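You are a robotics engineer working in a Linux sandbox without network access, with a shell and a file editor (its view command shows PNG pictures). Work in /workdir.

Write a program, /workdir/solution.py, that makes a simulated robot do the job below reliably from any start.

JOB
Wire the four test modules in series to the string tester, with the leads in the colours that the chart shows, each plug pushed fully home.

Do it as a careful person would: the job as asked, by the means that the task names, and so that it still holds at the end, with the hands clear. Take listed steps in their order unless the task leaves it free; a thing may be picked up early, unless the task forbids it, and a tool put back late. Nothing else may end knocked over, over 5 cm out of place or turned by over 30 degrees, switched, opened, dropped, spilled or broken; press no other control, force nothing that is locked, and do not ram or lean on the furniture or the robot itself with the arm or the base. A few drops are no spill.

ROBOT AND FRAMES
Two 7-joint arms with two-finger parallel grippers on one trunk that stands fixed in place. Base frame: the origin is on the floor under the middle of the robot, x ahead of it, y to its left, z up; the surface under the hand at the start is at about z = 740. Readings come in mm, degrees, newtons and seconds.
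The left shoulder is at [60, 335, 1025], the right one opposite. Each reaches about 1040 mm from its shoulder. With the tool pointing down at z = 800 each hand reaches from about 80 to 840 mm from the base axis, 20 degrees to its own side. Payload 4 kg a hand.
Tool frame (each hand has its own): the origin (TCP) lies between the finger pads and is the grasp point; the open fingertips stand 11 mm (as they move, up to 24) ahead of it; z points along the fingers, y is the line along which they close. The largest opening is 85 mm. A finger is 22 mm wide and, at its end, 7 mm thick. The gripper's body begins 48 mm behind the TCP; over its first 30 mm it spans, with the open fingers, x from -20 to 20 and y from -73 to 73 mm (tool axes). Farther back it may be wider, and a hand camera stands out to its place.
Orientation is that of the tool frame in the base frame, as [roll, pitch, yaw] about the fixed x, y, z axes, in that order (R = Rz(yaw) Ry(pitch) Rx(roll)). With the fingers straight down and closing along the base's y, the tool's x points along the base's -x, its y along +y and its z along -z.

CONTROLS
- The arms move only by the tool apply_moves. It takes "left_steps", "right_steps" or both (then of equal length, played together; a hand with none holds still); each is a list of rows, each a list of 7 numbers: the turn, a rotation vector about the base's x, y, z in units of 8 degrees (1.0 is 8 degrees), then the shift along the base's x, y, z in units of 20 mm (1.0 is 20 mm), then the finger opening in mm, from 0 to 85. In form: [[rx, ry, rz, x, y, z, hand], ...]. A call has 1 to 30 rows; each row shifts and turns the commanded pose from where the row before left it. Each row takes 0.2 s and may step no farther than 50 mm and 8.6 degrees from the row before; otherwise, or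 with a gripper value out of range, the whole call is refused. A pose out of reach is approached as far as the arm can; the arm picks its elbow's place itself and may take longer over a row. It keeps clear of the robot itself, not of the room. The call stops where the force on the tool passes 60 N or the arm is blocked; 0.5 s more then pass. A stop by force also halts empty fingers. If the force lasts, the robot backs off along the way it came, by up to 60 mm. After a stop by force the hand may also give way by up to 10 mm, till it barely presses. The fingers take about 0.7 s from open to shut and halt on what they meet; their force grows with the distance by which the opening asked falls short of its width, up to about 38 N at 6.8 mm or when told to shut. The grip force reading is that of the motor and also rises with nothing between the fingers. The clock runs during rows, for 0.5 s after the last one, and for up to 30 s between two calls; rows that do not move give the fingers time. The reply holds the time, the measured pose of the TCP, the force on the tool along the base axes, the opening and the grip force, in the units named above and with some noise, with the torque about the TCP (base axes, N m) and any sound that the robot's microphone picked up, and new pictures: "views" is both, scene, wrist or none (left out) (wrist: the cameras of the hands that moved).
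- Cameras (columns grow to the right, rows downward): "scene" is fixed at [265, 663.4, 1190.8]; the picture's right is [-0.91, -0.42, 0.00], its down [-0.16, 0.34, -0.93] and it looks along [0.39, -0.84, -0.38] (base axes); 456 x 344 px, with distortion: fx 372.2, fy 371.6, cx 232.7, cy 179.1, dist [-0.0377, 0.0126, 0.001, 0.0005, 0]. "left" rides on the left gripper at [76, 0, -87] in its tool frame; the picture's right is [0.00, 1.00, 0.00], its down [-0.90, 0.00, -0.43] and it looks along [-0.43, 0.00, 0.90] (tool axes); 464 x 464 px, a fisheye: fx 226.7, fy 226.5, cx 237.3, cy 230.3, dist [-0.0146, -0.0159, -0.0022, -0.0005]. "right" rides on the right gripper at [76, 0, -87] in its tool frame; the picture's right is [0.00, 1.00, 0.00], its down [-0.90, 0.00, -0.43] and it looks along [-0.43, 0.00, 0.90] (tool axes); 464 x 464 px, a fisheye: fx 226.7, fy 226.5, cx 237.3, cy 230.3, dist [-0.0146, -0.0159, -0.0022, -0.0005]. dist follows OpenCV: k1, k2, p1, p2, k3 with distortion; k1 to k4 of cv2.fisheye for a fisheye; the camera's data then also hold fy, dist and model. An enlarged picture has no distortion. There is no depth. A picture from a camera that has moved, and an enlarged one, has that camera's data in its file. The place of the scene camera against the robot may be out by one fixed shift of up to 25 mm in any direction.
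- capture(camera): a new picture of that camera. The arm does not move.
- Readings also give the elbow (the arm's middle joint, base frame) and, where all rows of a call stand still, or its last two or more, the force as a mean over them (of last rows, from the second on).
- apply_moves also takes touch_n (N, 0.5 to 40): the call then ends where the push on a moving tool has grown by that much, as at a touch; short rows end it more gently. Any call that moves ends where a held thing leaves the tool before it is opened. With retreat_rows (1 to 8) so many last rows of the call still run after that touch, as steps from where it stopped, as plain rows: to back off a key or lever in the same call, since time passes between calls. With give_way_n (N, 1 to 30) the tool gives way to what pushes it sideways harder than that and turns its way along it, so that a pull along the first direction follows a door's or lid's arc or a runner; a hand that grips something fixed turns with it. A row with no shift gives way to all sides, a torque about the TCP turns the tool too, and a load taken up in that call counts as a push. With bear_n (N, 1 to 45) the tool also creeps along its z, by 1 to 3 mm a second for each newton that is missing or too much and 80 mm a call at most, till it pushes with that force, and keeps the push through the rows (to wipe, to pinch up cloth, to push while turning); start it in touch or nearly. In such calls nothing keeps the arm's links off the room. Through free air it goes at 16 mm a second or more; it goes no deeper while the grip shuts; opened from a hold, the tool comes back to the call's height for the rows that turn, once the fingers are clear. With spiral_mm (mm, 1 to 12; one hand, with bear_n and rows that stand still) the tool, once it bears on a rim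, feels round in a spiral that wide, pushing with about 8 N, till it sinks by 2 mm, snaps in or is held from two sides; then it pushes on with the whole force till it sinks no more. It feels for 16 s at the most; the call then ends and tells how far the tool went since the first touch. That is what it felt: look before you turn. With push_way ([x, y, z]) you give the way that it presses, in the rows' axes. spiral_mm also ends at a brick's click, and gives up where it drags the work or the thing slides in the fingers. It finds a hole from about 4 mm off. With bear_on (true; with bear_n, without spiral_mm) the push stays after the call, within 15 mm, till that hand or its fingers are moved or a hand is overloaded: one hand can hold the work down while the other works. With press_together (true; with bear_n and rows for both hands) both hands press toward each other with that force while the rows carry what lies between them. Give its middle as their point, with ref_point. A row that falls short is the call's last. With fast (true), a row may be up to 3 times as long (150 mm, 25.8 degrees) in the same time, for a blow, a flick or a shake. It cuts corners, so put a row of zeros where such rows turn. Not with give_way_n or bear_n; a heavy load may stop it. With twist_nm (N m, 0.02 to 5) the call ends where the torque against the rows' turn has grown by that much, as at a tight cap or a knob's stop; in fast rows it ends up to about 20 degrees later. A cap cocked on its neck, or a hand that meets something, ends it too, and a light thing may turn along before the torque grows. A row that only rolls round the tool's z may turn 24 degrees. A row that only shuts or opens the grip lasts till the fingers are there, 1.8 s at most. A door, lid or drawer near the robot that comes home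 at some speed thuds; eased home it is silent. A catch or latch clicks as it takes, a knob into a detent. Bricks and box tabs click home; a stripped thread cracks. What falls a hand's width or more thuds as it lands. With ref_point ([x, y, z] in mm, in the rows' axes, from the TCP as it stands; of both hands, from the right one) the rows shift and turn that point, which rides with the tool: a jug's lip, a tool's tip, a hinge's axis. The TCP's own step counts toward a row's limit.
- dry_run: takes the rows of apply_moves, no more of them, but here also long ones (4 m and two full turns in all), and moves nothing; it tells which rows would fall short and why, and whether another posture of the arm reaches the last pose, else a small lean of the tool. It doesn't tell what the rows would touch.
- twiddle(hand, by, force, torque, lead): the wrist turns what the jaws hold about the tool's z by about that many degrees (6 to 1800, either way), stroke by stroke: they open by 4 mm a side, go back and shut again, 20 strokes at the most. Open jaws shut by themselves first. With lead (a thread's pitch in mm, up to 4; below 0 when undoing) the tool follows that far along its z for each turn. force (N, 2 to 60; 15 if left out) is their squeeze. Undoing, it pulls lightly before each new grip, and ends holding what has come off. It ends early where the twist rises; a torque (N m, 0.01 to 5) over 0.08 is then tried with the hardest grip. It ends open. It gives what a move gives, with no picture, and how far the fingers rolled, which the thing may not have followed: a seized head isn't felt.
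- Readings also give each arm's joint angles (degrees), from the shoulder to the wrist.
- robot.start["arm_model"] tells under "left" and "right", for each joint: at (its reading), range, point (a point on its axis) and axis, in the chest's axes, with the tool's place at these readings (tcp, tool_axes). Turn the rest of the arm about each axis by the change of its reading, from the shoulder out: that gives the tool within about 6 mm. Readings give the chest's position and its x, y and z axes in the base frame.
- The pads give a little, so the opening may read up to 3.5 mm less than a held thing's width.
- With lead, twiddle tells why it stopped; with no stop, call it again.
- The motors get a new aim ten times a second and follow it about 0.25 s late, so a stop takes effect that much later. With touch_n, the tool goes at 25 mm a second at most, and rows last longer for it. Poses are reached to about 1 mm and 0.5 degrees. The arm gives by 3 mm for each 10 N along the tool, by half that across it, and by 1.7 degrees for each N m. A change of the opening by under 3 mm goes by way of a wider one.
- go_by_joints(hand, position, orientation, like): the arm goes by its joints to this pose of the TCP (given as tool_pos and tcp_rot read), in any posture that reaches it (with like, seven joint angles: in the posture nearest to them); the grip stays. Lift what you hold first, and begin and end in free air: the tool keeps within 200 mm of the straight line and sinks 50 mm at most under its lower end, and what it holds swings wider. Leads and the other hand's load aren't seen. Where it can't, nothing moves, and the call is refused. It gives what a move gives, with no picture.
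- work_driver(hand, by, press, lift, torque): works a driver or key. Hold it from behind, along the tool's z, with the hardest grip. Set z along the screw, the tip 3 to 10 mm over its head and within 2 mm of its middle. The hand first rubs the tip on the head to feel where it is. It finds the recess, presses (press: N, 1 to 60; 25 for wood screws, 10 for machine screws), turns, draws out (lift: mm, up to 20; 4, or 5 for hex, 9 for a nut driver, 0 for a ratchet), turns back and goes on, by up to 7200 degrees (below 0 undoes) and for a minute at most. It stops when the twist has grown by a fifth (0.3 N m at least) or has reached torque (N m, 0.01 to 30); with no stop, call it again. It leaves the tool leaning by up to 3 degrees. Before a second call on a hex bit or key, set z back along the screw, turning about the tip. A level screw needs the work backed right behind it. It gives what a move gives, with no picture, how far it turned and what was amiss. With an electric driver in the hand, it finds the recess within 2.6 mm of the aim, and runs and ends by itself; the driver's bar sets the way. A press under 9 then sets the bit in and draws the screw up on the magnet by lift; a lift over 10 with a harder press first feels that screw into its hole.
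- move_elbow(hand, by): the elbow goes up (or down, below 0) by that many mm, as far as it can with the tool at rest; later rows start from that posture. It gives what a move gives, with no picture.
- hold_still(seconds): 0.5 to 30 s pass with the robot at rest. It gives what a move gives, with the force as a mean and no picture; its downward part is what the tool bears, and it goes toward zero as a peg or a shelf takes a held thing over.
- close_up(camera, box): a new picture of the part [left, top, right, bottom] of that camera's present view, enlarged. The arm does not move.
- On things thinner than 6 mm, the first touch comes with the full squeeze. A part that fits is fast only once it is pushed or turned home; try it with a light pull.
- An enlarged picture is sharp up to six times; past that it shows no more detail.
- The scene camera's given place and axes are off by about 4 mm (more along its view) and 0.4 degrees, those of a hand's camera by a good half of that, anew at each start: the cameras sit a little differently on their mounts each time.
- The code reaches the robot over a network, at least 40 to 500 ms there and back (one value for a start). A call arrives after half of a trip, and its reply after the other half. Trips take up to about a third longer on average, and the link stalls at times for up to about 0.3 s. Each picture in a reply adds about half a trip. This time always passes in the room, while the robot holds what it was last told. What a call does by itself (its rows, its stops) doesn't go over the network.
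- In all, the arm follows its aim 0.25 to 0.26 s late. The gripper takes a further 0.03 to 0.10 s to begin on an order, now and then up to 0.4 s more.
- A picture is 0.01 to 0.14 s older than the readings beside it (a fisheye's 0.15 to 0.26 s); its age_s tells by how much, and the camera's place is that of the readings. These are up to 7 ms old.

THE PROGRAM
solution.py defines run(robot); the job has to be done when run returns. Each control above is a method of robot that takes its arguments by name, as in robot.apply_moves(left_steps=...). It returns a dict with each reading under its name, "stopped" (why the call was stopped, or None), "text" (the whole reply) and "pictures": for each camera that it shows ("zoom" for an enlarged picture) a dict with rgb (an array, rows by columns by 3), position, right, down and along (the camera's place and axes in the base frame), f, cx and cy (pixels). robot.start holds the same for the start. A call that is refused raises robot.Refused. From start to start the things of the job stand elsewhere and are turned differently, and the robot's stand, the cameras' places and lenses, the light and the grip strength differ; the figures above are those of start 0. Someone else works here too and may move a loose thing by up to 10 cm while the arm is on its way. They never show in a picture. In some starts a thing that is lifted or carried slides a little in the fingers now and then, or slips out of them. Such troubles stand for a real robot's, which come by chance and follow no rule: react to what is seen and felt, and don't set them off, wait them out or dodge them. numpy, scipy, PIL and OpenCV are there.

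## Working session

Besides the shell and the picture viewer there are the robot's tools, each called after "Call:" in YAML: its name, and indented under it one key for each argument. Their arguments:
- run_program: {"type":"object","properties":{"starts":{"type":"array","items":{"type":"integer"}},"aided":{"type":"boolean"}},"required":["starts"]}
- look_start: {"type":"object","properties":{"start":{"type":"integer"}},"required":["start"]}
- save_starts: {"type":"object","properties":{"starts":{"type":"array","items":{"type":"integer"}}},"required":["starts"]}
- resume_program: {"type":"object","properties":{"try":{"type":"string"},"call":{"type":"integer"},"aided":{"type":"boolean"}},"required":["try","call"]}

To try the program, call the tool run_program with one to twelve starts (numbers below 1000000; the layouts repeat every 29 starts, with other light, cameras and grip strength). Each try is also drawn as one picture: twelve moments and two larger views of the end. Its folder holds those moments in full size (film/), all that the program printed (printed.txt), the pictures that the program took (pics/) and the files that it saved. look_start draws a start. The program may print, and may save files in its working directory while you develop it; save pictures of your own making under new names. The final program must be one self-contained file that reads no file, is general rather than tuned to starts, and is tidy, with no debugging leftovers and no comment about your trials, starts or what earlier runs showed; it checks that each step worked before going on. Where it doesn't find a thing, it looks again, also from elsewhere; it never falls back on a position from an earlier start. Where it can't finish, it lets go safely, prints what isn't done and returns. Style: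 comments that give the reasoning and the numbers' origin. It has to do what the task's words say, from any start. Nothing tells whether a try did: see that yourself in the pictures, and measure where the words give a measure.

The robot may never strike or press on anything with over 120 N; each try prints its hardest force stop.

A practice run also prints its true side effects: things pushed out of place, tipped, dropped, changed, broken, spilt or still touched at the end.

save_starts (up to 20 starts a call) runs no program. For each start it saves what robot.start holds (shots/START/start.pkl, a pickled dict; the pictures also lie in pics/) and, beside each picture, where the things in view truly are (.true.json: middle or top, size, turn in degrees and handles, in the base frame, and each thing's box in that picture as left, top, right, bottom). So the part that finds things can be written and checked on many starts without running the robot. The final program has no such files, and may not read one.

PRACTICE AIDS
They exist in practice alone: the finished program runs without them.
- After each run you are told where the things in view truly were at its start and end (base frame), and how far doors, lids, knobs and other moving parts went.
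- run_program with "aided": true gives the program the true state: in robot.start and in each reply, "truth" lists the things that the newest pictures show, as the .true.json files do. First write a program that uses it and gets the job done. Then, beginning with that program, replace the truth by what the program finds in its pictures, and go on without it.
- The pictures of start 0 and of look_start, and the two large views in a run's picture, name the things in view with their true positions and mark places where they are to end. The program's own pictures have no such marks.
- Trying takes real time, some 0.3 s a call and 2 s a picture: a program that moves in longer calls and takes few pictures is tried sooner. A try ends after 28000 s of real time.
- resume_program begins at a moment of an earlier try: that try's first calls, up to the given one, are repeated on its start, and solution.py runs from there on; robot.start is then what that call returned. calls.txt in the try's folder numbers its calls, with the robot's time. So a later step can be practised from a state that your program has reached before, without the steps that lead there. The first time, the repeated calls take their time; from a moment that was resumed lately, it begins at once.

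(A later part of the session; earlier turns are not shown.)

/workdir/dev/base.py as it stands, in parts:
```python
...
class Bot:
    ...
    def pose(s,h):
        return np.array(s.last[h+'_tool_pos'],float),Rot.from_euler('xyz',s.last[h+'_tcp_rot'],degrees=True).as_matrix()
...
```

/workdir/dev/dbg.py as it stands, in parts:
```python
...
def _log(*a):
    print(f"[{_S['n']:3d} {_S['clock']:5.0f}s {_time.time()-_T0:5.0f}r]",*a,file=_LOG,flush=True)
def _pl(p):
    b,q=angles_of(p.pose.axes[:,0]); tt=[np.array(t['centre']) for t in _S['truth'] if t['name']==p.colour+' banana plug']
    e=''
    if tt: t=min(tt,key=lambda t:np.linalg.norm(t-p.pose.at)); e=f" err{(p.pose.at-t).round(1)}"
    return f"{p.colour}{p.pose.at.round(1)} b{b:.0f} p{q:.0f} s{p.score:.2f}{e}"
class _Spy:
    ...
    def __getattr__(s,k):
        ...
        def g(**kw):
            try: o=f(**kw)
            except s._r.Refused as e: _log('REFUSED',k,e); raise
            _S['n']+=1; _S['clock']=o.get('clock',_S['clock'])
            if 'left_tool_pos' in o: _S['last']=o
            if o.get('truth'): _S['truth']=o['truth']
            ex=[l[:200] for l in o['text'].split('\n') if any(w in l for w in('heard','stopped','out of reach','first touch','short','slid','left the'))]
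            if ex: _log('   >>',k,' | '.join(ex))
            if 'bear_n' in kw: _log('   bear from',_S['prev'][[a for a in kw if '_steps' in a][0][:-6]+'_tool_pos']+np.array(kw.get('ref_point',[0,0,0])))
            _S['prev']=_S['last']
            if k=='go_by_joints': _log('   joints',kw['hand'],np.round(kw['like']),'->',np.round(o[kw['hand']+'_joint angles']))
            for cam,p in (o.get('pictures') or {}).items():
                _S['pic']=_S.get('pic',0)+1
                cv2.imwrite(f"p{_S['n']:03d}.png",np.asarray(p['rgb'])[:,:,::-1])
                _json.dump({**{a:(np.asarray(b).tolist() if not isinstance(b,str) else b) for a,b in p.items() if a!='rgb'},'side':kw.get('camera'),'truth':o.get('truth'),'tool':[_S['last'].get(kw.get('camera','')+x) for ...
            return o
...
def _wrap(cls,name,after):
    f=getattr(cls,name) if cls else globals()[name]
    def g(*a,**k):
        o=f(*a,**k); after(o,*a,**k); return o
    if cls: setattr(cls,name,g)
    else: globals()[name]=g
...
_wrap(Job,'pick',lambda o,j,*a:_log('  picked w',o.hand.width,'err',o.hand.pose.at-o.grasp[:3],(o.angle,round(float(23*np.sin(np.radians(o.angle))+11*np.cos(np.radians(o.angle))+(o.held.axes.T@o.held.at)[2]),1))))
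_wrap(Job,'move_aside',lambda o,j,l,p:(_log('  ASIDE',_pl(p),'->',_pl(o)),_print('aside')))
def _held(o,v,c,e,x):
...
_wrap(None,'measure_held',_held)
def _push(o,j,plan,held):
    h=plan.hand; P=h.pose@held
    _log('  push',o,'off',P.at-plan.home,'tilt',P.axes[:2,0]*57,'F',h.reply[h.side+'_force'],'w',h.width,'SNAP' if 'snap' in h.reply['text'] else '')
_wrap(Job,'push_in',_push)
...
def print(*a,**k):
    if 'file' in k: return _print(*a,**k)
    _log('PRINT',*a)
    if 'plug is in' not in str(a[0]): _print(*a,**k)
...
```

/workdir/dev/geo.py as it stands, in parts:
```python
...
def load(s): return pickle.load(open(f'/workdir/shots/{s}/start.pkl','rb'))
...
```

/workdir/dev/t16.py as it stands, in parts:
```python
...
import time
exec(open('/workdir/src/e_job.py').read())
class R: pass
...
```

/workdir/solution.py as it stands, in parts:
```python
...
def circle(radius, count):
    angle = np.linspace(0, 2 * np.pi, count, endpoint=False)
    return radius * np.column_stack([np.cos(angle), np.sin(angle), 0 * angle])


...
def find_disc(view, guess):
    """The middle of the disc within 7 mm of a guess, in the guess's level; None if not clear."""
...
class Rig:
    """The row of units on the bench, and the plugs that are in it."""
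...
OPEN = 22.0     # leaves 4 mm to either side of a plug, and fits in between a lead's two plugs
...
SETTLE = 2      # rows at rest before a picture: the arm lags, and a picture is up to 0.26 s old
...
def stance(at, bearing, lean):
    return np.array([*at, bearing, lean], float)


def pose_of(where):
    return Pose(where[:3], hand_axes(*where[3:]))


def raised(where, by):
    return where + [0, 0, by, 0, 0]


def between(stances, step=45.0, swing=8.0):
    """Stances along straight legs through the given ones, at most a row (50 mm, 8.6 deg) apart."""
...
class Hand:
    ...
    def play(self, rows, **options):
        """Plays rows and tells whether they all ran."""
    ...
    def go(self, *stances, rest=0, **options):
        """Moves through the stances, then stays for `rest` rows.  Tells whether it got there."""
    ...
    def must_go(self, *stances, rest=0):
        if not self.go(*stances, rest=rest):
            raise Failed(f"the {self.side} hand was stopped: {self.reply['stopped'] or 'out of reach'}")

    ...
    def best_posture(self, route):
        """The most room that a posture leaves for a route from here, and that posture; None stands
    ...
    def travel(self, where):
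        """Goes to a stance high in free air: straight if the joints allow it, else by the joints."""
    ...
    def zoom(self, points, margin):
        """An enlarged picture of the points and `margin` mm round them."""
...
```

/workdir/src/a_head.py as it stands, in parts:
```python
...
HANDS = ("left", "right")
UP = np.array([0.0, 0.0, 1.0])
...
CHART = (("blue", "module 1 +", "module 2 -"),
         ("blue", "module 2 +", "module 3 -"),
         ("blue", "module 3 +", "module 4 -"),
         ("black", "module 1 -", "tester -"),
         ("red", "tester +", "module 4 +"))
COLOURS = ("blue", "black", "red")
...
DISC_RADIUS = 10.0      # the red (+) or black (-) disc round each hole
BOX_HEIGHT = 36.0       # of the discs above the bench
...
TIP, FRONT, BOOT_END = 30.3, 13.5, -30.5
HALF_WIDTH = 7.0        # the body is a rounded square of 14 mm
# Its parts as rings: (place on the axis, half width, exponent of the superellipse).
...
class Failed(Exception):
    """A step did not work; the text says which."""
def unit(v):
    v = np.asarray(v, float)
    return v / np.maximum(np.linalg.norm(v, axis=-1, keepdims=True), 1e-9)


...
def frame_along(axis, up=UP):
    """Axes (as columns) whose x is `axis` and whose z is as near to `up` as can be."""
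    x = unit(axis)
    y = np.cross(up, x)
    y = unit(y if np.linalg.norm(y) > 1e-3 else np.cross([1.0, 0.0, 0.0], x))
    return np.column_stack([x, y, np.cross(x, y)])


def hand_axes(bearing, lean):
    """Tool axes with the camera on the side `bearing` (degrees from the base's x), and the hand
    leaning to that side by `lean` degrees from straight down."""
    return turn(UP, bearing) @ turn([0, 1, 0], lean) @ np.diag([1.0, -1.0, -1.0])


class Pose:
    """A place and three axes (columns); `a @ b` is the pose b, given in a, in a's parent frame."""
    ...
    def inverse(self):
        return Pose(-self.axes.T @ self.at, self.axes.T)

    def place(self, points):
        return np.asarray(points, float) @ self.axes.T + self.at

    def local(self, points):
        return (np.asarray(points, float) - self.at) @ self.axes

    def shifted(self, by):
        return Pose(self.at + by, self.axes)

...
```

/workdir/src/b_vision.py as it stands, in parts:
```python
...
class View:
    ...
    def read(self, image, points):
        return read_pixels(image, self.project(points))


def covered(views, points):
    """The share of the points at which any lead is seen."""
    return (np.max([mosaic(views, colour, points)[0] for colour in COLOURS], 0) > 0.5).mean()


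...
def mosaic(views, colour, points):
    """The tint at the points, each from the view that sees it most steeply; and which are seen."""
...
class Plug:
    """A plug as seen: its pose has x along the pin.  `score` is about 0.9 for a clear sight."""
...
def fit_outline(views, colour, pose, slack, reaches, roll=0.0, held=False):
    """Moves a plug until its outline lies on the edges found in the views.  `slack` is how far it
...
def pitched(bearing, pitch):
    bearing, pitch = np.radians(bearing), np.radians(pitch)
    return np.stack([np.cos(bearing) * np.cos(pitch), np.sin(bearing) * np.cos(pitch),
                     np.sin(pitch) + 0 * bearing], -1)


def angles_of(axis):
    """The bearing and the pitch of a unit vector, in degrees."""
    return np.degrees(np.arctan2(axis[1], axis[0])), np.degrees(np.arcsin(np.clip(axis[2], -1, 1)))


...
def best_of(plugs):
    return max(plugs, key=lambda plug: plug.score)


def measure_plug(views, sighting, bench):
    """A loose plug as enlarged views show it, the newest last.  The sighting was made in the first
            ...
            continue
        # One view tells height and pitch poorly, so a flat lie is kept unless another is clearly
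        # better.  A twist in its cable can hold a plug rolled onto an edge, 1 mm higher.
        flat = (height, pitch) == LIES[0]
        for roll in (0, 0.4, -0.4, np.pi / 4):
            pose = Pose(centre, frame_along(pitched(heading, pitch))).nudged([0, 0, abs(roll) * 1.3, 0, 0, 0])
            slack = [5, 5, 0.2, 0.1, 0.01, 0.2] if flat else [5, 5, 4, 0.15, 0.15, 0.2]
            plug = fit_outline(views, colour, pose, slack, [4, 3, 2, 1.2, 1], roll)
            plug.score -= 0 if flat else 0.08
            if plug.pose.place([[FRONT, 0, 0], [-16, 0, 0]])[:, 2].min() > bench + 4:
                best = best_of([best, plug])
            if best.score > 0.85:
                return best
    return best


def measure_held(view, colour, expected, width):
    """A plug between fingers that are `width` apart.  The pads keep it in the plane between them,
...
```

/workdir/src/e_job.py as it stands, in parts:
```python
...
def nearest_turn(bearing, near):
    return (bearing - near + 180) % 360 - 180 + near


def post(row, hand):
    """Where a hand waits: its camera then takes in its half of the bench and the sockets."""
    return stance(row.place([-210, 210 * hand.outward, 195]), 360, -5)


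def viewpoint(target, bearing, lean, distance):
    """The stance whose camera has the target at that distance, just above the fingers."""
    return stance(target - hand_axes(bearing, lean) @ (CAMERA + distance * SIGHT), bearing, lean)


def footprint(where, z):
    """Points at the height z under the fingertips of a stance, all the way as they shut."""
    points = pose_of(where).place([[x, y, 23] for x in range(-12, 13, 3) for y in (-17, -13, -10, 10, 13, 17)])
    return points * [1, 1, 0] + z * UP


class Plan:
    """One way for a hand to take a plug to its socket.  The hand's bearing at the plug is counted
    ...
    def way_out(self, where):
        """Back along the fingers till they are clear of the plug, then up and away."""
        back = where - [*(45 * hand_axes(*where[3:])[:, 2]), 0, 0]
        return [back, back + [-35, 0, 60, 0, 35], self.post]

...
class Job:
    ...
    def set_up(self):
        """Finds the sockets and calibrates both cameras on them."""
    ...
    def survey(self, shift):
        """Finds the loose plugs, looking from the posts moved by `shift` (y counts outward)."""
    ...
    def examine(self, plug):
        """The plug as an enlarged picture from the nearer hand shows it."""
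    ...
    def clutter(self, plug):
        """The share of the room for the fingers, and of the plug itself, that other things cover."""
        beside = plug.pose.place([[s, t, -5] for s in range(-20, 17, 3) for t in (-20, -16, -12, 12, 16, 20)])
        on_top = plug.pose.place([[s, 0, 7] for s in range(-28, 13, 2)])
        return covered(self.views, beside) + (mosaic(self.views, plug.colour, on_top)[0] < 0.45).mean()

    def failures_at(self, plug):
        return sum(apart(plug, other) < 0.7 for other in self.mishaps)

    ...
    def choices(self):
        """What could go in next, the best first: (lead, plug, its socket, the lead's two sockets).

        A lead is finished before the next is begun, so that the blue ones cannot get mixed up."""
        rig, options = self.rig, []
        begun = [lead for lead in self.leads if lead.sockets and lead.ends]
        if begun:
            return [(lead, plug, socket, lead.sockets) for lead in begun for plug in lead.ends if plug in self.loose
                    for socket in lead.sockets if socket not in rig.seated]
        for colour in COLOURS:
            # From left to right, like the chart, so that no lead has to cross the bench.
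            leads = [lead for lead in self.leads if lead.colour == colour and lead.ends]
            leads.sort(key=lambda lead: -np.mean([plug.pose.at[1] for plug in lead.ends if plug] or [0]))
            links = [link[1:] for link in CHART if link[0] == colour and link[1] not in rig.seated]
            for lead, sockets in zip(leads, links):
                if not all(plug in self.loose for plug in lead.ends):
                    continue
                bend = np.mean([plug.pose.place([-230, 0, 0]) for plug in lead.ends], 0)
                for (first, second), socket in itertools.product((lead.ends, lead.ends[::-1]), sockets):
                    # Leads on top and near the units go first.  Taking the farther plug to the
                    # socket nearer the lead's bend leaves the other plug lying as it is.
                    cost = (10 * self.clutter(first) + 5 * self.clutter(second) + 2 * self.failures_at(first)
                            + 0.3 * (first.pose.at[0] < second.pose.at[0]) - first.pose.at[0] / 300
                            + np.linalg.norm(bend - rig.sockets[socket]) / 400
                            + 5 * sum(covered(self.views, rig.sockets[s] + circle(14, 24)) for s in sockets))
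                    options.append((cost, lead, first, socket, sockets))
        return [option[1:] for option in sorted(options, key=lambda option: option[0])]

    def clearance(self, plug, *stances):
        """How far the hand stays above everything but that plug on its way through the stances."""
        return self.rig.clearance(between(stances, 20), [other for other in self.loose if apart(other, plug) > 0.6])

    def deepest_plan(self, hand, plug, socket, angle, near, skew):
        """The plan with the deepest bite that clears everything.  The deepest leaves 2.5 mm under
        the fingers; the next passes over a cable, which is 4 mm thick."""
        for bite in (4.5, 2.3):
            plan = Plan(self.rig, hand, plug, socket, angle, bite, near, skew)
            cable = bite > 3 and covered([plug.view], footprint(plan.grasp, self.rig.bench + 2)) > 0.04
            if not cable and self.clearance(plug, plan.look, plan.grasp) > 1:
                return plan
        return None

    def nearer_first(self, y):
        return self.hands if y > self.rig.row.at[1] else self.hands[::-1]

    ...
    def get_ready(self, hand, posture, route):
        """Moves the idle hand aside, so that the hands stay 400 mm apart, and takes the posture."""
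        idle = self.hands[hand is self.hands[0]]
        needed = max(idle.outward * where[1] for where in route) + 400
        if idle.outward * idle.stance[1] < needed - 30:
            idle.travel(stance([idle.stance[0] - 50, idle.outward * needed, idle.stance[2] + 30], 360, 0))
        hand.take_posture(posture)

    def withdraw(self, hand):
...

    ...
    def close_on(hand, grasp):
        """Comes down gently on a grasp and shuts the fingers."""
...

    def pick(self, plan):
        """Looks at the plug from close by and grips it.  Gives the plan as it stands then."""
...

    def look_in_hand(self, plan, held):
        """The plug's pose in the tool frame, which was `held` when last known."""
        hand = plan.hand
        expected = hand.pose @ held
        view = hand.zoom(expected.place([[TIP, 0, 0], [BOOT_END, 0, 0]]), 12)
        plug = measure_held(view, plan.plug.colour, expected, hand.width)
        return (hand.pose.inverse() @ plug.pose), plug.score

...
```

View /workdir/view/a.png

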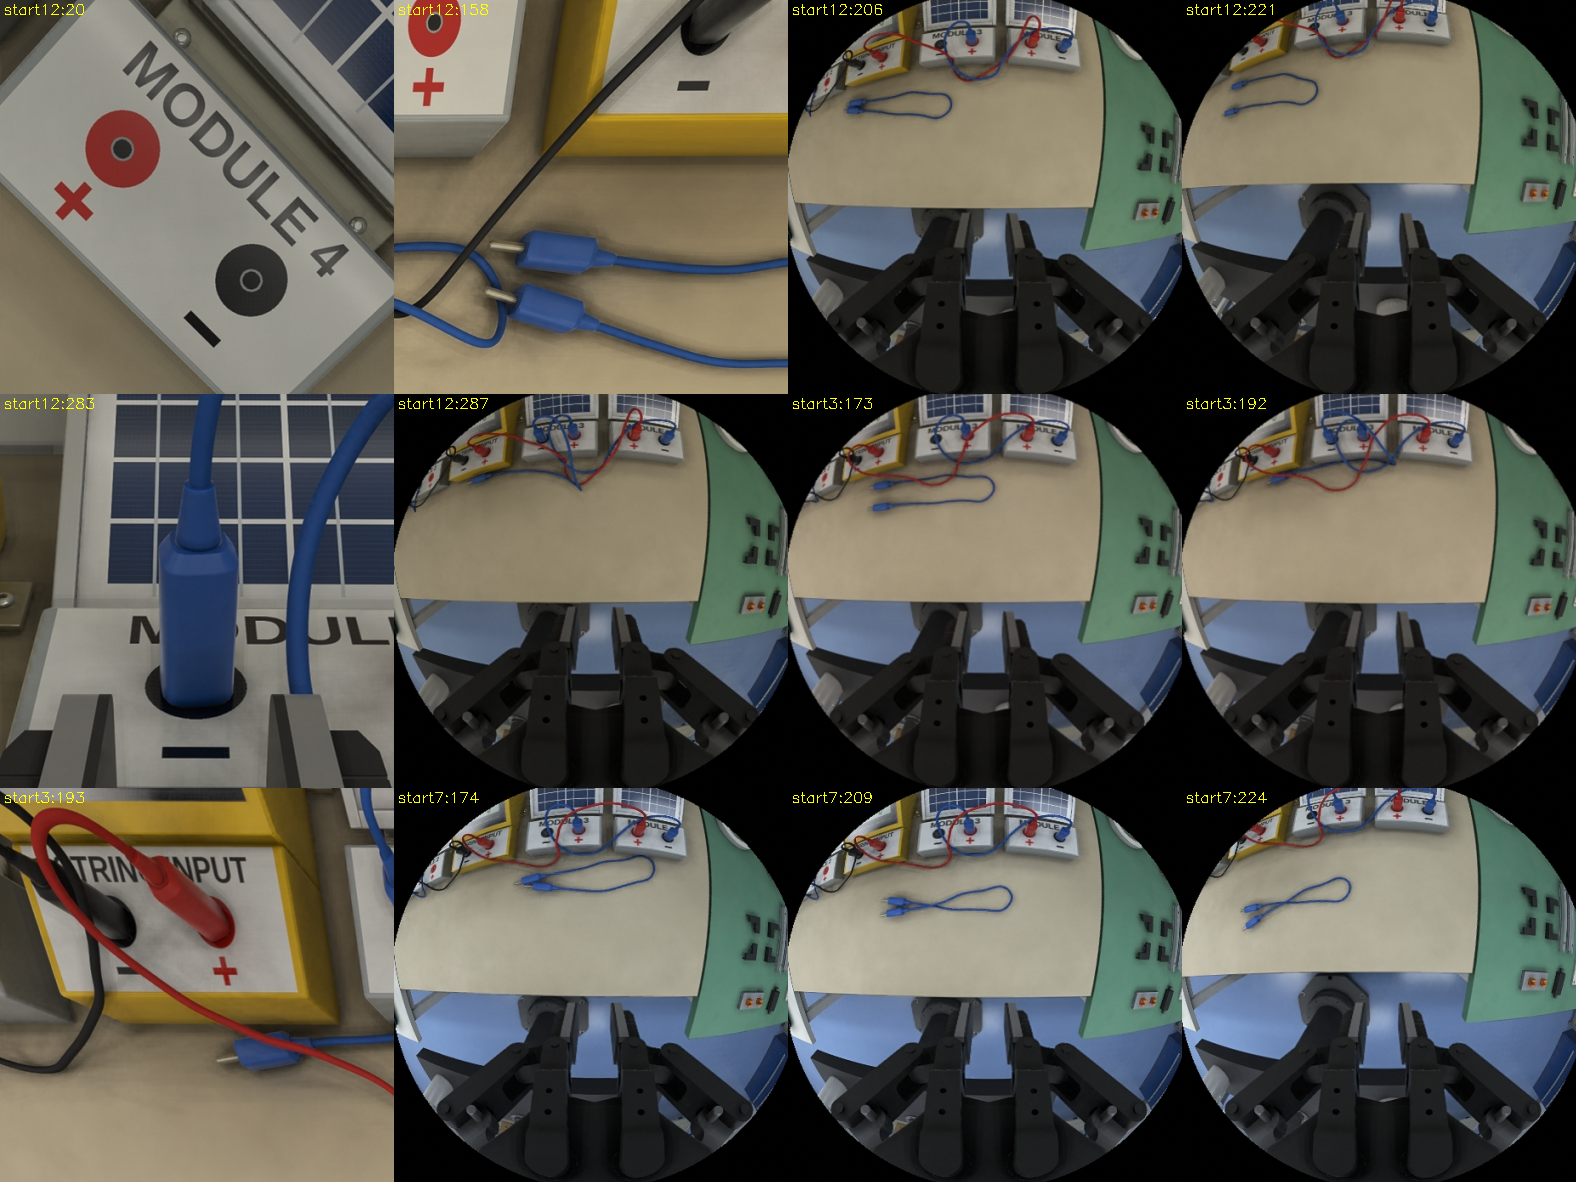

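```bash
cd /workdir && cp -r src dev/src_v2 && python3 - <<'E'
import re
p='src/b_vision.py'; s=open(p).read()
s=s.replace('''def covered(views, points):
    """The share of the points at which any lead is seen."""
    return (np.max([mosaic(views, colour, points)[0] for colour in COLOURS], 0) > 0.5).mean()
''','''def covered(views, points):
    """At which of the points any lead is seen."""
    return np.max([mosaic(views, colour, points)[0] for colour in COLOURS], 0) > 0.5
''')
s=s.replace("plug.score -= 0 if flat else 0.08","plug.score -= 0 if flat else 0.08 if len(views) > 1 else 0.12")
open(p,'w').write(s)

p='src/e_job.py'; s=open(p).read()
s=s.replace("return covered(self.views, beside) + (","return covered(self.views, beside).mean() + (")
s=s.replace('''                            + np.linalg.norm(bend - rig.sockets[socket]) / 400
                            + 5 * sum(covered(self.views, rig.sockets[s] + circle(14, 24)) for s in sockets))
''','''                            + np.linalg.norm(bend - rig.sockets[socket]) / 400)
''')
s=s.replace("footprint(plan.grasp, self.rig.bench + 2)) > 0.04","footprint(plan.grasp, self.rig.bench + 2)).mean() > 0.04")
a=s.index("    def look_in_hand(")
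s=s[:a]+'''    def cable_across(self, socket):
        """The way (x, y) in which to sweep a cable off a socket; None if none is seen to cross it."""
        hole, ring = self.rig.sockets[socket], circle(DISC_RADIUS + 2.2, 48)    # inside the lettering
        view = self.nearer_first(hole[1])[0].zoom(hole, 30)
        crossings = ring[covered([view], hole + ring), :2]
        if len(crossings) < 3:
            return None
        # Square to the cable: to the side that it is on already, or else towards the robot.
        across = np.linalg.svd(crossings - crossings.mean(0))[2][1]
        return across * np.sign(across @ (crossings.mean(0) - [3, 0]))

    def look_in_hand(self, plan, held):
        """The plug's pose in the tool frame, which was `held` when last known."""
        hand = plan.hand
        expected = hand.pose @ held
        view = hand.zoom(expected.place([[TIP, 0, 0], [BOOT_END, 0, 0]]), 12)
        plug = measure_held(view, plan.plug.colour, expected, hand.width)
        held = hand.pose.inverse() @ plug.pose
        if plug.score < 0.6 or self.rig.clearance([plan.seated(held)]) < 0:
            raise Failed("the plug does not sit well in the fingers")
        return held

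    def push_in(self, plan, held, sweep):
        """Sets the pin over the hole and pushes.  Tells whether the plug snapped in.  A cable would
        be pinched under it, so the pin first sweeps across the socket if a way for that is given."""
        hand, tip, hole = plan.hand, held.place([TIP, 0, 0]), self.rig.sockets[plan.socket]

        def move_tip(to, **options):
            # The arm stops up to 2 mm from its aim, but its reading is right.
            hand.go(hand.stance + [*(to - hand.pose.place(tip)), 0, 0], rest=1, **options)

        way = np.zeros(3) if sweep is None else np.array([*sweep, 0.0])
        start = plan.seated(held) + [*(-13 * way), 0, 0]
        hand.must_go(raised(start, TIP - FRONT + 29), raised(start, TIP - FRONT + 5), rest=1)
        if sweep is not None:
            # Over the front edge if it goes that way; else 20 mm, short of the panel and the next plug.
            end = hole + np.clip(45 * way, [-45, -20, 0], 20)
            for point in (hole - 13 * way, hole, end):
                move_tip(point + 1.2 * UP, touch_n=6)
            move_tip(hole + 5 * UP)
        for height in (3.5, 2.5):
            if np.hypot(*(hole - hand.pose.place(tip))[:2]) > 0.4:
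                move_tip(hole + height * UP)
        hand.play([[0] * 7] * 3, bear_n=20, spiral_mm=4, push_way=[0, 0, -1],
                  ref_point=(hand.pose.axes @ tip).tolist())
        return "snap" in hand.reply["text"]

    def proud(self, view, socket, colour):
        """By how much a plug stands out of its socket in a view; None if none is made out."""
        seat = self.rig.seat(socket)
        plug = best_of(fit_outline([view], colour, seat.shifted(out * UP), [3, 0.4, 0.4, 0.3, 0.02, 0.02],
                                   [3, 2, 1, 1], roll) for out in (0, 6) for roll in (0, 0.5, -0.5))
        return plug.pose.at[2] - seat.at[2] if plug.score > 0.45 else None

    def insert(self, plan, held, sweep):
        """Lifts the held plug, pushes it home, lets go and sees that it is home.  If it is not, it
        is drawn out again and the socket is swept.  If that does not help, it is laid down."""
        hand, socket = plan.hand, plan.socket
        try:
            for sweep in (sweep, (-1, 0), (0, 1), (0, -1)):
                hand.must_go(raised(hand.stance, 55), plan.show)
                held = self.look_in_hand(plan, held)
                if self.push_in(plan, held, sweep):
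                    grasp = hand.stance
                    back, *away = plan.way_out(grasp)
                    hand.grip(OPEN)
                    hand.go(back, rest=SETTLE)
                    view = hand.zoom(self.rig.sockets[socket] + 22 * UP, 35)
                    if (self.proud(view, socket, plan.plug.colour) or 0) < HOME:
                        hand.go(*away, rest=SETTLE)
                        return
                    hand.must_go(grasp)
                    hand.grip(0)
            hand.must_go(raised(hand.stance, 55))
            raise Failed("the plug does not go home")
        except Failed:
            if 8 < hand.width < OPEN - 3:
                hand.go(plan.lifted)
                hand.go(plan.grasp, touch_n=4)
            raise

    def wire(self, plan, posture):
        """Takes a loose plug to its socket."""
        hand, sweep = plan.hand, self.cable_across(plan.socket)
        self.get_ready(hand, posture, plan.route())
        try:
            plan = self.pick(plan)
            # The fingers centre the plug and square it up as they shut.
            lay = hand.pose.inverse() @ plan.plug.pose
            self.insert(plan, Pose(lay.at * [1, 0, 1], frame_along(lay.axes[:, 0] * [1, 0, 1], plan.held.axes[:, 2])),
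                        sweep)
        except Failed:
            self.withdraw(hand)
            raise

    # ------------------------------------------------------------------------------ awkward plugs

    def clear_spots(self, lead, plug):
        """Places on the open bench near a plug, with how bad each is, the best first.  The way there
        should be bare too, or the plug takes along what it crosses.  A lead that is in at one end
        is not pulled tight: the shortest has 420 mm of cable."""
        row, spots = self.rig.row, []
        for spot in np.vstack([circle(radius, 16) for radius in (45, 75, 110)]) + plug.pose.at:
            spot[2] = self.rig.bench + HALF_WIDTH
            x, y, _ = row.local(spot)
            if -250 < x < -95 and abs(y) < 370:
                pull = sum(max(0, np.linalg.norm(spot - self.rig.sockets[socket]) - 330)
                           for socket in lead.sockets if socket in self.rig.seated)
                around = spot + np.vstack([circle(radius, 24) for radius in (8, 16, 24, 32, 40)]) - 5 * UP
                way = np.arange(12, np.linalg.norm(spot - plug.pose.at), 2)[:, None] * unit(spot - plug.pose.at)
                spots.append((covered(self.views, around).mean() + pull / 100 + len(way) / 1000
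                              + covered(self.views, plug.pose.at + way - 5 * UP).sum() / 50, spot))
        return sorted(spots, key=lambda spot: spot[0])

    def look_closely(self, plug):
        """The plug as two views show it, the second from straight over it."""
        hand = self.nearer_first(plug.pose.at[1])[0]
        where = viewpoint(plug.pose.at, 360, -13, 240)
        self.get_ready(hand, None, [where])
        hand.travel(where)
        view = hand.zoom(plug.pose.at, 70)
        plug = measure_plug([plug.view, view], plug, self.rig.bench)
        plug.view = view
        hand.travel(post(self.rig.row, hand))
        if plug.score < 0.5:
            raise Failed("the plug is no longer where it was seen")
        return plug

    def move_aside(self, lead, plug):
        """Moves a plug that cannot be taken where it lies onto the open bench, and lays it along
        the row.  For that any grip will do: on its body, its boot, its pin or its cable.  Gives
        where the plug should be then, or None if there is no such grip."""
        bearing, pitch = angles_of(plug.pose.axes[:, 0])
        swing = np.clip(90 - bearing % 180, -60, 60)
        grasps = []
        for along, flip, lean in itertools.product((-2, -27, 24, -44), (180, 0), (0, -20, 20, -40, 40)):
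            point, heading = plug.pose.place([along, 0, 0]), nearest_turn(bearing + flip, 360)
            sink = 4.5 - 9 * abs(np.sin(np.radians(lean)))      # of the fingertips' middle, past the axis
            grasp = stance(point - sink * UP - 23 * hand_axes(heading, lean)[:, 2], heading, lean)
            if self.clearance(plug, raised(grasp, 60), grasp) > 1:
                cost = (10 * covered([plug.view], footprint(grasp, point[2] - 3)).mean() + abs(along) / 100
                        + abs(lean) / 100 + abs(heading - 360) / 1000)
                grasps.append((cost, along, flip, grasp))
        grasps.sort(key=lambda option: option[0])
        # What has failed here before is passed over.
        grasps = grasps[3 * max(0, self.failures_at(plug) - 2):][:8]
        for (_, along, flip, grasp), (_, spot), hand in itertools.product(
                grasps, self.clear_spots(lead, plug)[:2], self.nearer_first(plug.pose.at[1])):
            heading = grasp[3] + swing
            lean = np.clip(grasp[4] + (-pitch if flip else pitch), -30, 30)
            grip = pose_of(grasp).local(plug.pose.place([along, 0, 0]))
            down = stance(spot + along * pitched(bearing + swing, 0) - hand_axes(heading, lean) @ grip, heading, lean)
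            carry = [raised(grasp, 30), raised(down, max(30, grasp[2] + 30 - down[2])), raised(down, 20)]
            route = [raised(grasp, 100), grasp, *carry, down, raised(down, 100)]
            room, posture = hand.best_posture(route)
            if room > 2 and self.rig.clearance(between([grasp, *carry], 20)) > 0:
                break
        else:
            return None
        self.get_ready(hand, posture, route)
        try:
            hand.must_go(route[0])
            self.close_on(hand, grasp)
            if hand.width < 1.5:
                raise Failed("the fingers shut on nothing")
            hand.must_go(*carry)
            hand.go(down, touch_n=4)
        finally:
            self.withdraw(hand)
        return Plug(plug.colour, Pose(spot, frame_along(pitched(bearing + swing, 0))), 0.0)

    def drag_out(self, plug):
        """Draws a plug that leaves no room for a finger beside it towards the robot, under the shut
        fingertips.  These keep 2 mm from the front of the units.  Gives where it should be then."""
        row, hand = self.rig.row, self.nearer_first(plug.pose.at[1])[0]
        x, y, z = row.local(plug.pose.place([-2, 0, 0]))
        press = stance(row.place([min(x, -43) if z < 0 else x, y, z + HALF_WIDTH + 24]), 360, 0)
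        pull = -row.axes[:, 0] * np.clip(x + 115, 30, 100)
        route = [raised(press, 100), press, press + [*pull, 0, 0]]
        self.get_ready(hand, hand.best_posture(route)[1], route)
        try:
            hand.grip(0)
            hand.must_go(route[0], raised(press, 35), rest=1)
            hand.go(raised(press, -5) + [*(hand.aim.at - hand.pose.at), 0, 0], touch_n=4)
            hand.play([[0, 0, 0, *(pull / 20 / 15), 0]] * 15, bear_n=4)
            hand.go(raised(hand.stance, 40))
        finally:
            self.withdraw(hand)
        return Plug(plug.colour, plug.pose.shifted(pull), 0.0)

    # ------------------------------------------------------------------------------ the whole

    def advance(self):
        """Puts in one more plug, or moves one to where it can be taken.  Tells whether one went in."""
        examined = {}
        for lead, sighting, socket, sockets in self.choices():
            plug = examined.setdefault(sighting, (lead, None))[1] or self.examine(sighting)
            examined[sighting] = lead, plug
            found = plug.score > 0.5 and self.failures_at(plug) < 2 and self.plan(plug, socket)
            if found:
                self.mishaps.append(plug)
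                self.wire(*found)
                self.mishaps.pop()
                lead.ends.remove(sighting)
                lead.sockets, self.rig.seated[socket] = sockets, lead.colour
                return True
        awkward = [(min([cost for cost, _ in self.clear_spots(lead, plug)], default=1) + self.failures_at(plug) / 5,
                    lead, sighting, plug) for sighting, (lead, plug) in examined.items() if plug.score > 0.5]
        if not awkward:
            raise Failed("the next plug was not found")
        _, lead, sighting, plug = min(awkward, key=lambda option: option[0])
        self.mishaps.append(plug)
        plug = self.look_closely(plug)
        lead.ends[lead.ends.index(sighting)] = self.move_aside(lead, plug) or self.drag_out(plug)
        return False

    def reseat(self, socket, out):
        """Draws a plug that stands `out` too high from its socket, and puts it in again."""
        rig, hand = self.rig, self.nearer_first(self.rig.sockets[socket][1])[0]
        # Should that fail, this is where it is laid down.
        lay = Pose(rig.sockets[socket] + [-130, 0, HALF_WIDTH - BOX_HEIGHT], frame_along([-1, 0, 0]))
        plan = Plan(rig, hand, Plug(rig.seated[socket], lay, 0.0), socket, 66, 4.5, 360, 0)
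        grasp = raised(plan.seated(plan.held), out)
        way_in = [*plan.way_out(grasp)[::-1], grasp]
        hand.travel(plan.post)
        self.get_ready(hand, hand.best_posture(way_in)[1], way_in)
        try:
            hand.must_go(*way_in)
            hand.grip(0)
            self.insert(plan, plan.held, (-1, 0))
        except Failed:
            self.withdraw(hand)
            raise

    def inspect(self):
        """Looks at every plug once more, since later leads may have tugged at it.  One that has come
        out counts as loose again.  Tells whether all were home."""
        rig, faults = self.rig, {}
        for socket in sorted(rig.seated, key=lambda socket: rig.sockets[socket][1]):
            hole = rig.sockets[socket]
            hand = self.nearer_first(hole[1])[0]
            for swing in (0, 20, -20):      # a cable may hang in the way
                where = viewpoint(hole + 22 * UP, 360 + swing, -50, 260)
                self.get_ready(hand, None, [where])
                hand.travel(where)
                view = hand.zoom(hole + 22 * UP, 40)
                out = self.proud(view, socket, rig.seated[socket])
                if out is not None and out < HOME:
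                    faults.pop(socket, None)
                    break
                if out is not None or find_disc(view, hole) is not None:
                    faults[socket] = out
        for hand in self.hands:
            hand.travel(post(rig.row, hand))
        for socket, out in faults.items():
            if out is None:
                del rig.seated[socket]
                next(lead for lead in self.leads if socket in lead.sockets).ends.append(None)
            else:
                self.reseat(socket, out)
        return not faults

    def work(self):
        self.set_up()
        setbacks = inspections = 0
        while setbacks < 10 and inspections < 4:
            try:
                if any(lead.ends for lead in self.leads):
                    self.survey(((0, 0, 0), (-50, 40, 0), (30, -50, 20))[setbacks % 3])
                    setbacks = 0 if self.advance() else setbacks + 1
                else:
                    inspections += 1
                    if self.inspect():
                        return
            except Failed as failure:
                print("trying again:", failure)
                setbacks += 1
        raise Failed("too many setbacks")


def run(robot):
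    job = Job(robot)
    try:
        job.work()
    except Failed as failure:
        print("stopped:", failure)
'''
open(p,'w').write(s)
p='src/a_head.py'; s=open(p).read()
s=s.replace('''HALF_WIDTH = 7.0 ''','''HOME = 1.5              # a plug counts as home within this; a cable under it holds it up by 3 or more
HALF_WIDTH = 7.0 ''')
open(p,'w').write(s)

p='dev/dbg.py'; s=open(p).read()
s=s.replace("def _push(o,j,plan,held):","def _push(o,j,plan,held,sweep):").replace("_log('  push',o,","_log('  push',o,'' if sweep is None else f'sweep {np.round(sweep,1)}',")
s=s.replace("_wrap(Job,'move_aside',lambda o,j,l,p:(_log('  ASIDE',_pl(p),'->',_pl(o)),_print('aside')))","_wrap(Job,'move_aside',lambda o,j,l,p:o and (_log('  ASIDE',_pl(p),'->',_pl(o)),_print('aside')))\n_wrap(Job,'drag_out',lambda o,j,p:(_log('  DRAG',_pl(p),'->',_pl(o)),_print('drag')))\n_wrap(Job,'cable_across',lambda o,j,s:o is not None and _log('  CABLE',s,o))\n_wrap(Job,'inspect',lambda o,j:_log('INSPECT',o))")
s=s.replace("            _S['prev']=_S['last']","            if _S.get('verbose') and k=='apply_moves':\n                sd=[a for a in kw if '_steps' in a][0][:-6]; _log('     mv',len(kw[sd+'_steps']),o[sd+'_tool_pos'],'F',o[sd+'_force'],'w',o[sd+'_opening'])\n            _S['prev']=_S['last']")
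open(p,'w').write(s)
E
cat > dev/res.py <<'E'
# python3 dev/res.py RUN CALL [extra tail]  -> solution.py that carries on from that call
import sys,pickle,re,subprocess,numpy as np,json,glob
run,n=sys.argv[1],int(sys.argv[2])
eyes,at,axes=pickle.load(open(f'/workdir/runs/{run}/cal.pkl','rb'))
st=pickle.load(open(f'/workdir/shots/{int(run.split("start")[1])%29}/start.pkl','rb'))
keep={k:st[k] for k in ('arm_model','chest position','chest axes')}
seated=[]
for l in open(f'/workdir/runs/{run}/dbg.txt'):
    m=re.match(r'\[ *(\d+) .*proud (module \d .|tester .)',l)
    if m and int(m[1])<=n: seated.append(m[2])
js=lambda o:json.dumps(o,default=lambda a:np.asarray(a).tolist())
open('/tmp/res_tail.py','w').write(f'''
_R=_json.loads({js([eyes,at,axes,keep,seated])!r}); _S['verbose']=True
_init=Job.__init__
def _init2(j,r):
    o=dict(r.hold_still(seconds=0.5)); o['pictures']={{s:r.capture(camera=s)['pictures'][s] for s in HANDS}}
    r.start={{**_R[3],**o}}; _init(j,r)
    for h in j.hands:
        h.stance[3]=nearest_turn(h.stance[3],360); h.mount=Pose(*_R[0][h.side]['mount']); h.gain=np.array(_R[0][h.side]['gain'])
    j.rig=Rig(Pose(_R[1],_R[2]),np.array([1,0,0,1,0,1,0,1,1,0.]))
    for lead,link in zip(j.leads,CHART):
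        for s in link[1:]:
            if s in _R[4]: lead.ends.pop(); lead.sockets=link[1:]; j.rig.seated[s]=link[0]
Job.__init__=_init2
Job.set_up=lambda j:None
''')
subprocess.run(['python3','/workdir/dev/build.py','/workdir/dev/dbg.py','/tmp/res_tail.py']+sys.argv[3:])
print(seated)
E
python3 dev/res.py 012_start3 192; sed -n 188,194p runs/012_start3/calls.txt | cut -c1-150
```

```text
['module 2 -', 'module 1 +', 'tester -', 'module 1 -', 'module 3 +', 'module 4 -', 'tester +', 'module 4 +', 'module 3 -']
188 319.2 s close_up
189 322.7 s apply_moves
190 324.6 s apply_moves
191 324.9 s capture
192 325.2 s capture
193 325.7 s close_up
194 328.6 s apply_moves
```

Call:
resume_program:
  try: "012_start3"
  call: 190
  aided: true

```text
start 3: the program ran to its end; ended at 462 s after 88 calls; force stops 0; side effects: none; picture: runs/013_start3/film.png
truly, at the start (base frame, mm): black tester lead middle [517.0, 50.0, 743.0]; black banana plug middle [489.0, 192.0, 747.0], turned 44.0 degrees; black banana plug middle [531.0, 194.0, 747.0], turned 138.0 degrees; red tester lead middle [505.0, -113.0, 743.0]; red banana plug middle [494.0, -231.0, 747.0], turned -13.0 degrees; red banana plug middle [530.0, -252.0, 747.0], turned 22.0 degrees; blue link lead middle [631.0, 92.0, 743.0]; blue banana plug middle [577.0, 200.0, 747.0], turned 162.0 degrees; blue banana plug middle [617.0, 215.0, 747.0], turned 156.0 degrees; blue link lead middle [613.0, -191.0, 743.0]; blue banana plug middle [596.0, -70.0, 747.0], turned 141.0 degrees; blue banana plug middle [638.0, -71.0, 747.0], turned 73.0 degrees; blue link lead middle [482.0, -261.0, 747.0]; blue banana plug middle [495.0, -381.0, 747.0], turned 146.0 degrees; blue banana plug middle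 [535.0, -369.0, 747.0], turned 166.0 degrees
truly, at the end (base frame, mm): black tester lead middle [678.0, 67.0, 802.0]; black banana plug middle [698.0, 215.0, 790.0], turned -1.0 degrees; black banana plug middle [698.0, -30.0, 790.0], turned 0.0 degrees; red tester lead middle [661.0, -181.0, 786.0]; red banana plug middle [698.0, -325.0, 790.0], turned -178.0 degrees; red banana plug middle [698.0, -80.0, 790.0], turned -155.0 degrees; blue link lead middle [687.0, 164.0, 802.0]; blue banana plug middle [698.0, 265.0, 790.0], turned 88.0 degrees; blue banana plug middle [698.0, 125.0, 790.0], turned -21.0 degrees; blue link lead middle [689.0, -77.0, 822.0]; blue banana plug middle [698.0, -185.0, 790.0], turned 0.0 degrees; blue banana plug middle [698.0, 75.0, 790.0], turned -91.0 degrees; blue link lead middle [682.0, -266.0, 795.0]; blue banana plug middle [698.0, -374.0, 790.0], turned 157.0 degrees; blue banana plug middle [698.0, -234.0, 790.0], turned -179.0 degrees; corner cap middle [517.0, -600.0, 747.0], turned 4.0 degrees
drag
aside
real 641 cpu 7
```

```bash
cd /workdir && cut -c1-210 runs/013_start3/dbg.txt
```

```text
[  4   328s   441r]      mv 3 [487.7, 154.9, 971.0] F [-0.5, -0.1, 0.0] w 22.0
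[  5   329s   442r]      mv 3 [487.8, -265.1, 971.1] F [0.4, 0.1, 0.5] w 21.6
[  7   329s   444r] survey blue[652.9 -72.8 747.3] b99 p0 s0.83 err[-0.1  1.2  0.3]
[  7   329s   444r] NEXT blue[652.9 -72.8 747.3] b99 p0 s0.83 err[-0.1  1.2  0.3] module 2 + clutter 0.80
[  8   329s   447r]   measure 1 blue[652.9 -73.7 747.3] b99 p-0 s0.84 err[-0.1  0.3  0.3]
[  8   329s   447r]   plan module 2 + NONE blue[652.9 -73.7 747.3] b99 p-0 s0.84 err[-0.1  0.3  0.3]
[  9   334s   449r]      mv 7 [436.5, 324.7, 1001.0] F [0.1, 0.3, -0.1] w 22.0
[ 10   336s   451r]      mv 8 [600.6, -76.0, 880.8] F [-0.8, 0.8, -0.1] w 21.6
[ 11   336s   454r]   measure 2 blue[652.5 -74.6 748.2] b99 p-0 s0.83 err[-0.5 -0.6  1.2]
[ 12   340s   456r]      mv 8 [486.9, -265.4, 969.5] F [-0.3, 1.1, 0.3] w 21.6
[ 13   341s   457r]      mv 1 [487.1, -265.2, 969.5] F [0.8, 0.2, -0.3] w 0.0
[ 14   344s   460r]      mv 9 [653.6, -77.4, 811.4] F [0.2, 0.6, -0.2] w 0.0
[ 15   346s   466r]    >> apply_moves stopped in row 1 (right hand): the force on the tool changed by as much as was asked; the commanded pose now lies on the row's line, as far along as the tool got
[ 15   346s   466r]      mv 1 [653.5, -76.0, 780.7] F [0.4, -0.4, 2.1] w 0.0
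[ 16   350s   477r]    bear from [653.5 -76.  780.7]
[ 16   350s   477r]      mv 15 [581.4, -76.0, 778.5] F [-0.7, 0.1, -0.3] w 0.0
[ 17   351s   477r]      mv 1 [581.5, -77.4, 817.9] F [0.5, 0.0, 0.7] w 0.0
[ 18   352s   478r]      mv 1 [582.1, -76.9, 818.0] F [-0.4, -0.4, 0.3] w 21.9
[ 19   355s   480r]      mv 10 [488.4, -264.8, 970.7] F [-1.1, 0.5, 0.2] w 21.9
[ 19   355s   480r]   DRAG blue[652.5 -74.6 748.2] b99 p-0 s0.83 err[43.5  6.4  1.2] -> blue[582.5 -74.6 748.2] b99 p-0 s0.00 err[-26.5   6.4   1.2]
[ 20   357s   481r]      mv 5 [434.7, 192.1, 971.2] F [0.9, -0.1, 0.1] w 22.0
[ 21   358s   483r]      mv 4 [436.8, -305.0, 970.9] F [-0.5, 0.1, -0.3] w 21.9
[ 23   358s   485r] survey blue[609.3 -79.7 747.3] b117 p0 s0.85 err[0.3 1.3 0.3]
[ 23   358s   485r] NEXT blue[609.3 -79.7 747.3] b117 p0 s0.85 err[0.3 1.3 0.3] module 2 + clutter 0.18
[ 24   358s   486r]   measure 1 blue[609.8 -80.4 747.3] b117 p-0 s1.00 err[0.8 0.6 0.3]
[ 24   358s   487r]   plan module 2 + NONE blue[609.8 -80.4 747.3] b117 p-0 s1.00 err[0.8 0.6 0.3]
[ 25   361s   488r]      mv 6 [386.3, 316.8, 1000.6] F [0.0, 0.9, -0.9] w 22.0
[ 26   364s   489r]      mv 8 [556.4, -82.1, 887.4] F [-0.1, -0.6, 0.5] w 21.9
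[ 27   364s   491r]   measure 2 blue[609.1 -81.  747.3] b117 p0 s1.00 err[ 0.1 -0.   0.3]
[ 28   366s   493r]      mv 7 [487.2, -265.3, 972.7] F [0.1, -0.6, 0.1] w 21.9
[ 29   369s   495r]      mv 8 [610.8, -82.5, 866.4] F [0.3, 0.0, -0.5] w 21.9
[ 30   370s   495r]      mv 2 [610.8, -83.5, 784.4] F [0.3, -1.5, 0.1] w 21.9
[ 31   371s   496r]      mv 1 [609.2, -83.4, 765.6] F [0.4, 0.9, 0.5] w 21.9
[ 32   373s   498r]      mv 1 [609.2, -83.5, 765.8] F [-0.8, 0.0, 0.1] w 13.7
[ 33   375s   502r]      mv 6 [564.6, -84.2, 785.6] F [0.2, -0.3, -0.2] w 13.7
[ 34   376s   505r]      mv 1 [563.6, -84.1, 765.9] F [-0.8, -0.6, 0.4] w 13.7
[ 35   377s   507r]      mv 1 [564.1, -83.8, 765.8] F [0.2, -0.1, -0.3] w 21.8
[ 36   381s   511r]      mv 17 [488.0, -267.0, 970.5] F [-0.6, -0.4, 0.0] w 21.5
[ 36   381s   511r]   ASIDE blue[609.1 -81.  747.3] b117 p0 s1.00 err[32.1 14.   0.3] -> blue[564.1 -81.  747.3] b90 p0 s0.00 err[-12.9  14.    0.3]
[ 37   384s   513r]      mv 8 [517.4, 98.9, 992.2] F [-0.2, 0.0, 0.8] w 22.0
[ 38   385s   514r]      mv 4 [518.2, -215.2, 990.6] F [-0.1, -0.1, 0.8] w 21.5
[ 40   385s   517r] survey blue[576.5 -93.6 747.3] b126 p0 s0.90 err[-0.5  1.4  0.3]
[ 40   385s   517r] NEXT blue[576.5 -93.6 747.3] b126 p0 s0.90 err[-0.5  1.4  0.3] module 2 + clutter 0.00
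[ 41   385s   518r]   measure 1 blue[577.  -94.8 747.3] b125 p-0 s0.93 err[0.  0.2 0.3]
[ 41   385s   518r]   plan module 2 + right 66 0 [ 583. -103.  768.  305.   24.] repose
[ 42   385s   520r]   CABLE module 2 + [0.07 1.  ]
[ 43   390s   521r]      mv 11 [466.4, 469.7, 1018.6] F [-0.4, 0.2, 0.3] w 22.0
[ 44   395s   524r]    joints right [-28.  52. -90.  89.  56.  88. -61.] -> [-28.  49. -86.  89.  53.  85. -59.]
[ 45   398s   527r]      mv 11 [580.6, -102.8, 832.0] F [0.5, 0.5, -0.5] w 21.5
[ 46   398s   528r]   measure 2 blue[576.6 -95.3 747.5] b126 p-0 s1.00 err[-0.4 -0.3  0.5]
[ 47   400s   529r]      mv 2 [581.3, -102.5, 787.1] F [-0.1, 0.4, 0.1] w 21.5
[ 48   401s   530r]      mv 1 [581.9, -103.3, 767.8] F [-0.1, -0.5, 0.3] w 21.5
[ 49   402s   532r]      mv 1 [582.0, -103.3, 767.7] F [-0.5, 0.4, -0.4] w 14.1
[ 49   402s   532r]   picked w 14.1 err [-0.35 -0.11 -0.87] (66, 4.5)
[ 50   405s   543r]      mv 12 [582.2, 74.4, 854.5] F [0.5, 0.2, -0.1] w 14.1
[ 51   405s   545r]   held [ 0.51  0.42 -0.2 ] [-0.   -1.43  0.13] blue[593.   74.  834.5] b-180 p-54 s1.00 err[ 0.  -1.  -0.5]
[ 52   408s   551r]      mv 7 [676.5, 63.9, 820.2] F [0.0, 0.5, -0.3] w 14.1
[ 53   409s   554r]      mv 2 [676.1, 61.2, 818.1] F [-0.8, 0.3, -0.2] w 14.1
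[ 54   410s   559r]      mv 2 [677.3, 76.1, 817.1] F [0.0, -0.7, -0.5] w 14.1
[ 55   412s   567r]      mv 2 [679.7, 95.2, 818.2] F [-0.5, -0.5, -0.4] w 14.1
[ 56   413s   572r]      mv 2 [677.4, 75.9, 821.3] F [0.9, -0.2, -0.2] w 14.1
[ 57   418s   586r]    >> apply_moves the right tool went since the first touch: [-0.4, -0.2, -6.6] | heard: snap | stopped in row 3 (right hand): it sank and bears again, or is held from two sides; the command
[ 57   418s   586r]    bear from [697.97  75.37 781.22]
[ 57   418s   586r]      mv 3 [676.6, 75.5, 798.3] F [0.3, 0.8, 0.9] w 14.1
[ 57   418s   586r]   push True sweep [0.1 1. ] off [-0.4   0.   -0.75] tilt [1.39 0.2 ] F [0.3, 0.8, 0.9] w 14.1 SNAP
[ 58   419s   589r]      mv 1 [676.6, 75.4, 798.1] F [-0.7, -0.4, -0.9] w 22.1
[ 59   421s   591r]      mv 4 [635.2, 75.7, 814.8] F [0.1, 0.1, -0.4] w 22.1
[ 60   421s   593r]   proud module 2 + -0.49045401240209685 [[698.0, 75.0, 790.0]]
[ 61   425s   596r]      mv 16 [489.7, -264.1, 971.7] F [0.0, -0.7, 0.3] w 22.1
[ 62   428s   598r]      mv 8 [561.3, -374.8, 891.0] F [-0.2, 0.0, -0.1] w 22.1
[ 63   428s   600r]   proud module 4 - -0.6738127114252848 [[698.0, -374.0, 790.0]]
[ 64   430s   602r]      mv 4 [561.1, -324.9, 891.6] F [0.9, -0.8, 0.5] w 22.1
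[ 65   430s   603r]   proud module 4 + 0.1983644595776468 [[698.0, -325.0, 790.0]]
[ 66   432s   605r]      mv 4 [563.1, -234.2, 892.6] F [0.6, -0.3, -0.2] w 22.1
[ 67   432s   606r]   proud module 3 + 0.4432509000155278 [[698.0, -234.0, 790.0]]
[ 68   434s   607r]      mv 4 [561.7, -184.8, 892.5] F [0.4, -0.8, 0.6] w 22.1
[ 69   434s   609r]   proud module 3 - -0.16700171175534706 [[698.0, -185.0, 790.0]]
[ 70   436s   610r]      mv 5 [562.1, -78.9, 891.5] F [0.1, -0.7, 1.0] w 22.1
[ 71   436s   612r]   proud tester + -3.850345182222668 [[698.0, -80.0, 790.0]]
[ 72   439s   614r]      mv 10 [514.5, -428.8, 920.8] F [-0.1, 0.0, 0.1] w 22.1
[ 73   443s   618r]      mv 14 [559.1, -35.1, 889.4] F [-0.2, 0.1, 0.4] w 22.0
[ 74   443s   619r]   proud tester - -1.2552882853678966 [[698.0, -30.0, 790.0]]
[ 75   445s   621r]      mv 5 [560.3, 68.1, 888.6] F [-0.3, 0.6, -0.2] w 22.0
[ 76   445s   622r]   proud module 2 + -1.0325969052811388 [[698.0, 75.0, 790.0]]
[ 77   447s   624r]      mv 4 [562.3, 117.4, 887.9] F [0.7, 0.2, 1.0] w 22.0
[ 78   447s   625r]   proud module 2 - -0.5974420833485965 [[698.0, 125.0, 790.0]]
[ 79   449s   626r]      mv 4 [562.0, 209.6, 888.3] F [-0.4, -0.6, -1.4] w 22.0
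[ 80   449s   627r]   proud module 1 - 0.26462912184854304 [[698.0, 215.0, 790.0]]
[ 81   451s   628r]      mv 4 [561.5, 258.9, 887.7] F [0.4, -0.8, -0.7] w 22.0
[ 82   451s   630r]   proud module 1 + -0.6081685724642512 [[698.0, 265.0, 790.0]]
[ 83   458s   635r]    joints left [ -3.  27. -40.  93.  22.  63. -42.] -> [ -3.  26. -39.  93.  21.  63. -42.]
[ 84   459s   636r]      mv 3 [487.7, 155.0, 971.0] F [-0.4, 0.5, 0.2] w 22.0
[ 85   461s   637r]      mv 6 [490.3, -265.7, 971.9] F [-0.1, -0.6, -0.5] w 22.1
[ 85   461s   637r] INSPECT True
[ 88   461s   641r] END [['bla', [698.0, 215.0, 790.0], [698.0, -30.0, 790.0]], ['red', [698.0, -325.0, 790.0], [698.0, -80.0, 790.0]], ['blu', [698.0, 265.0, 790.0], [698.0, 125.0, 790.0]], ['blu', [698.0, -18
```

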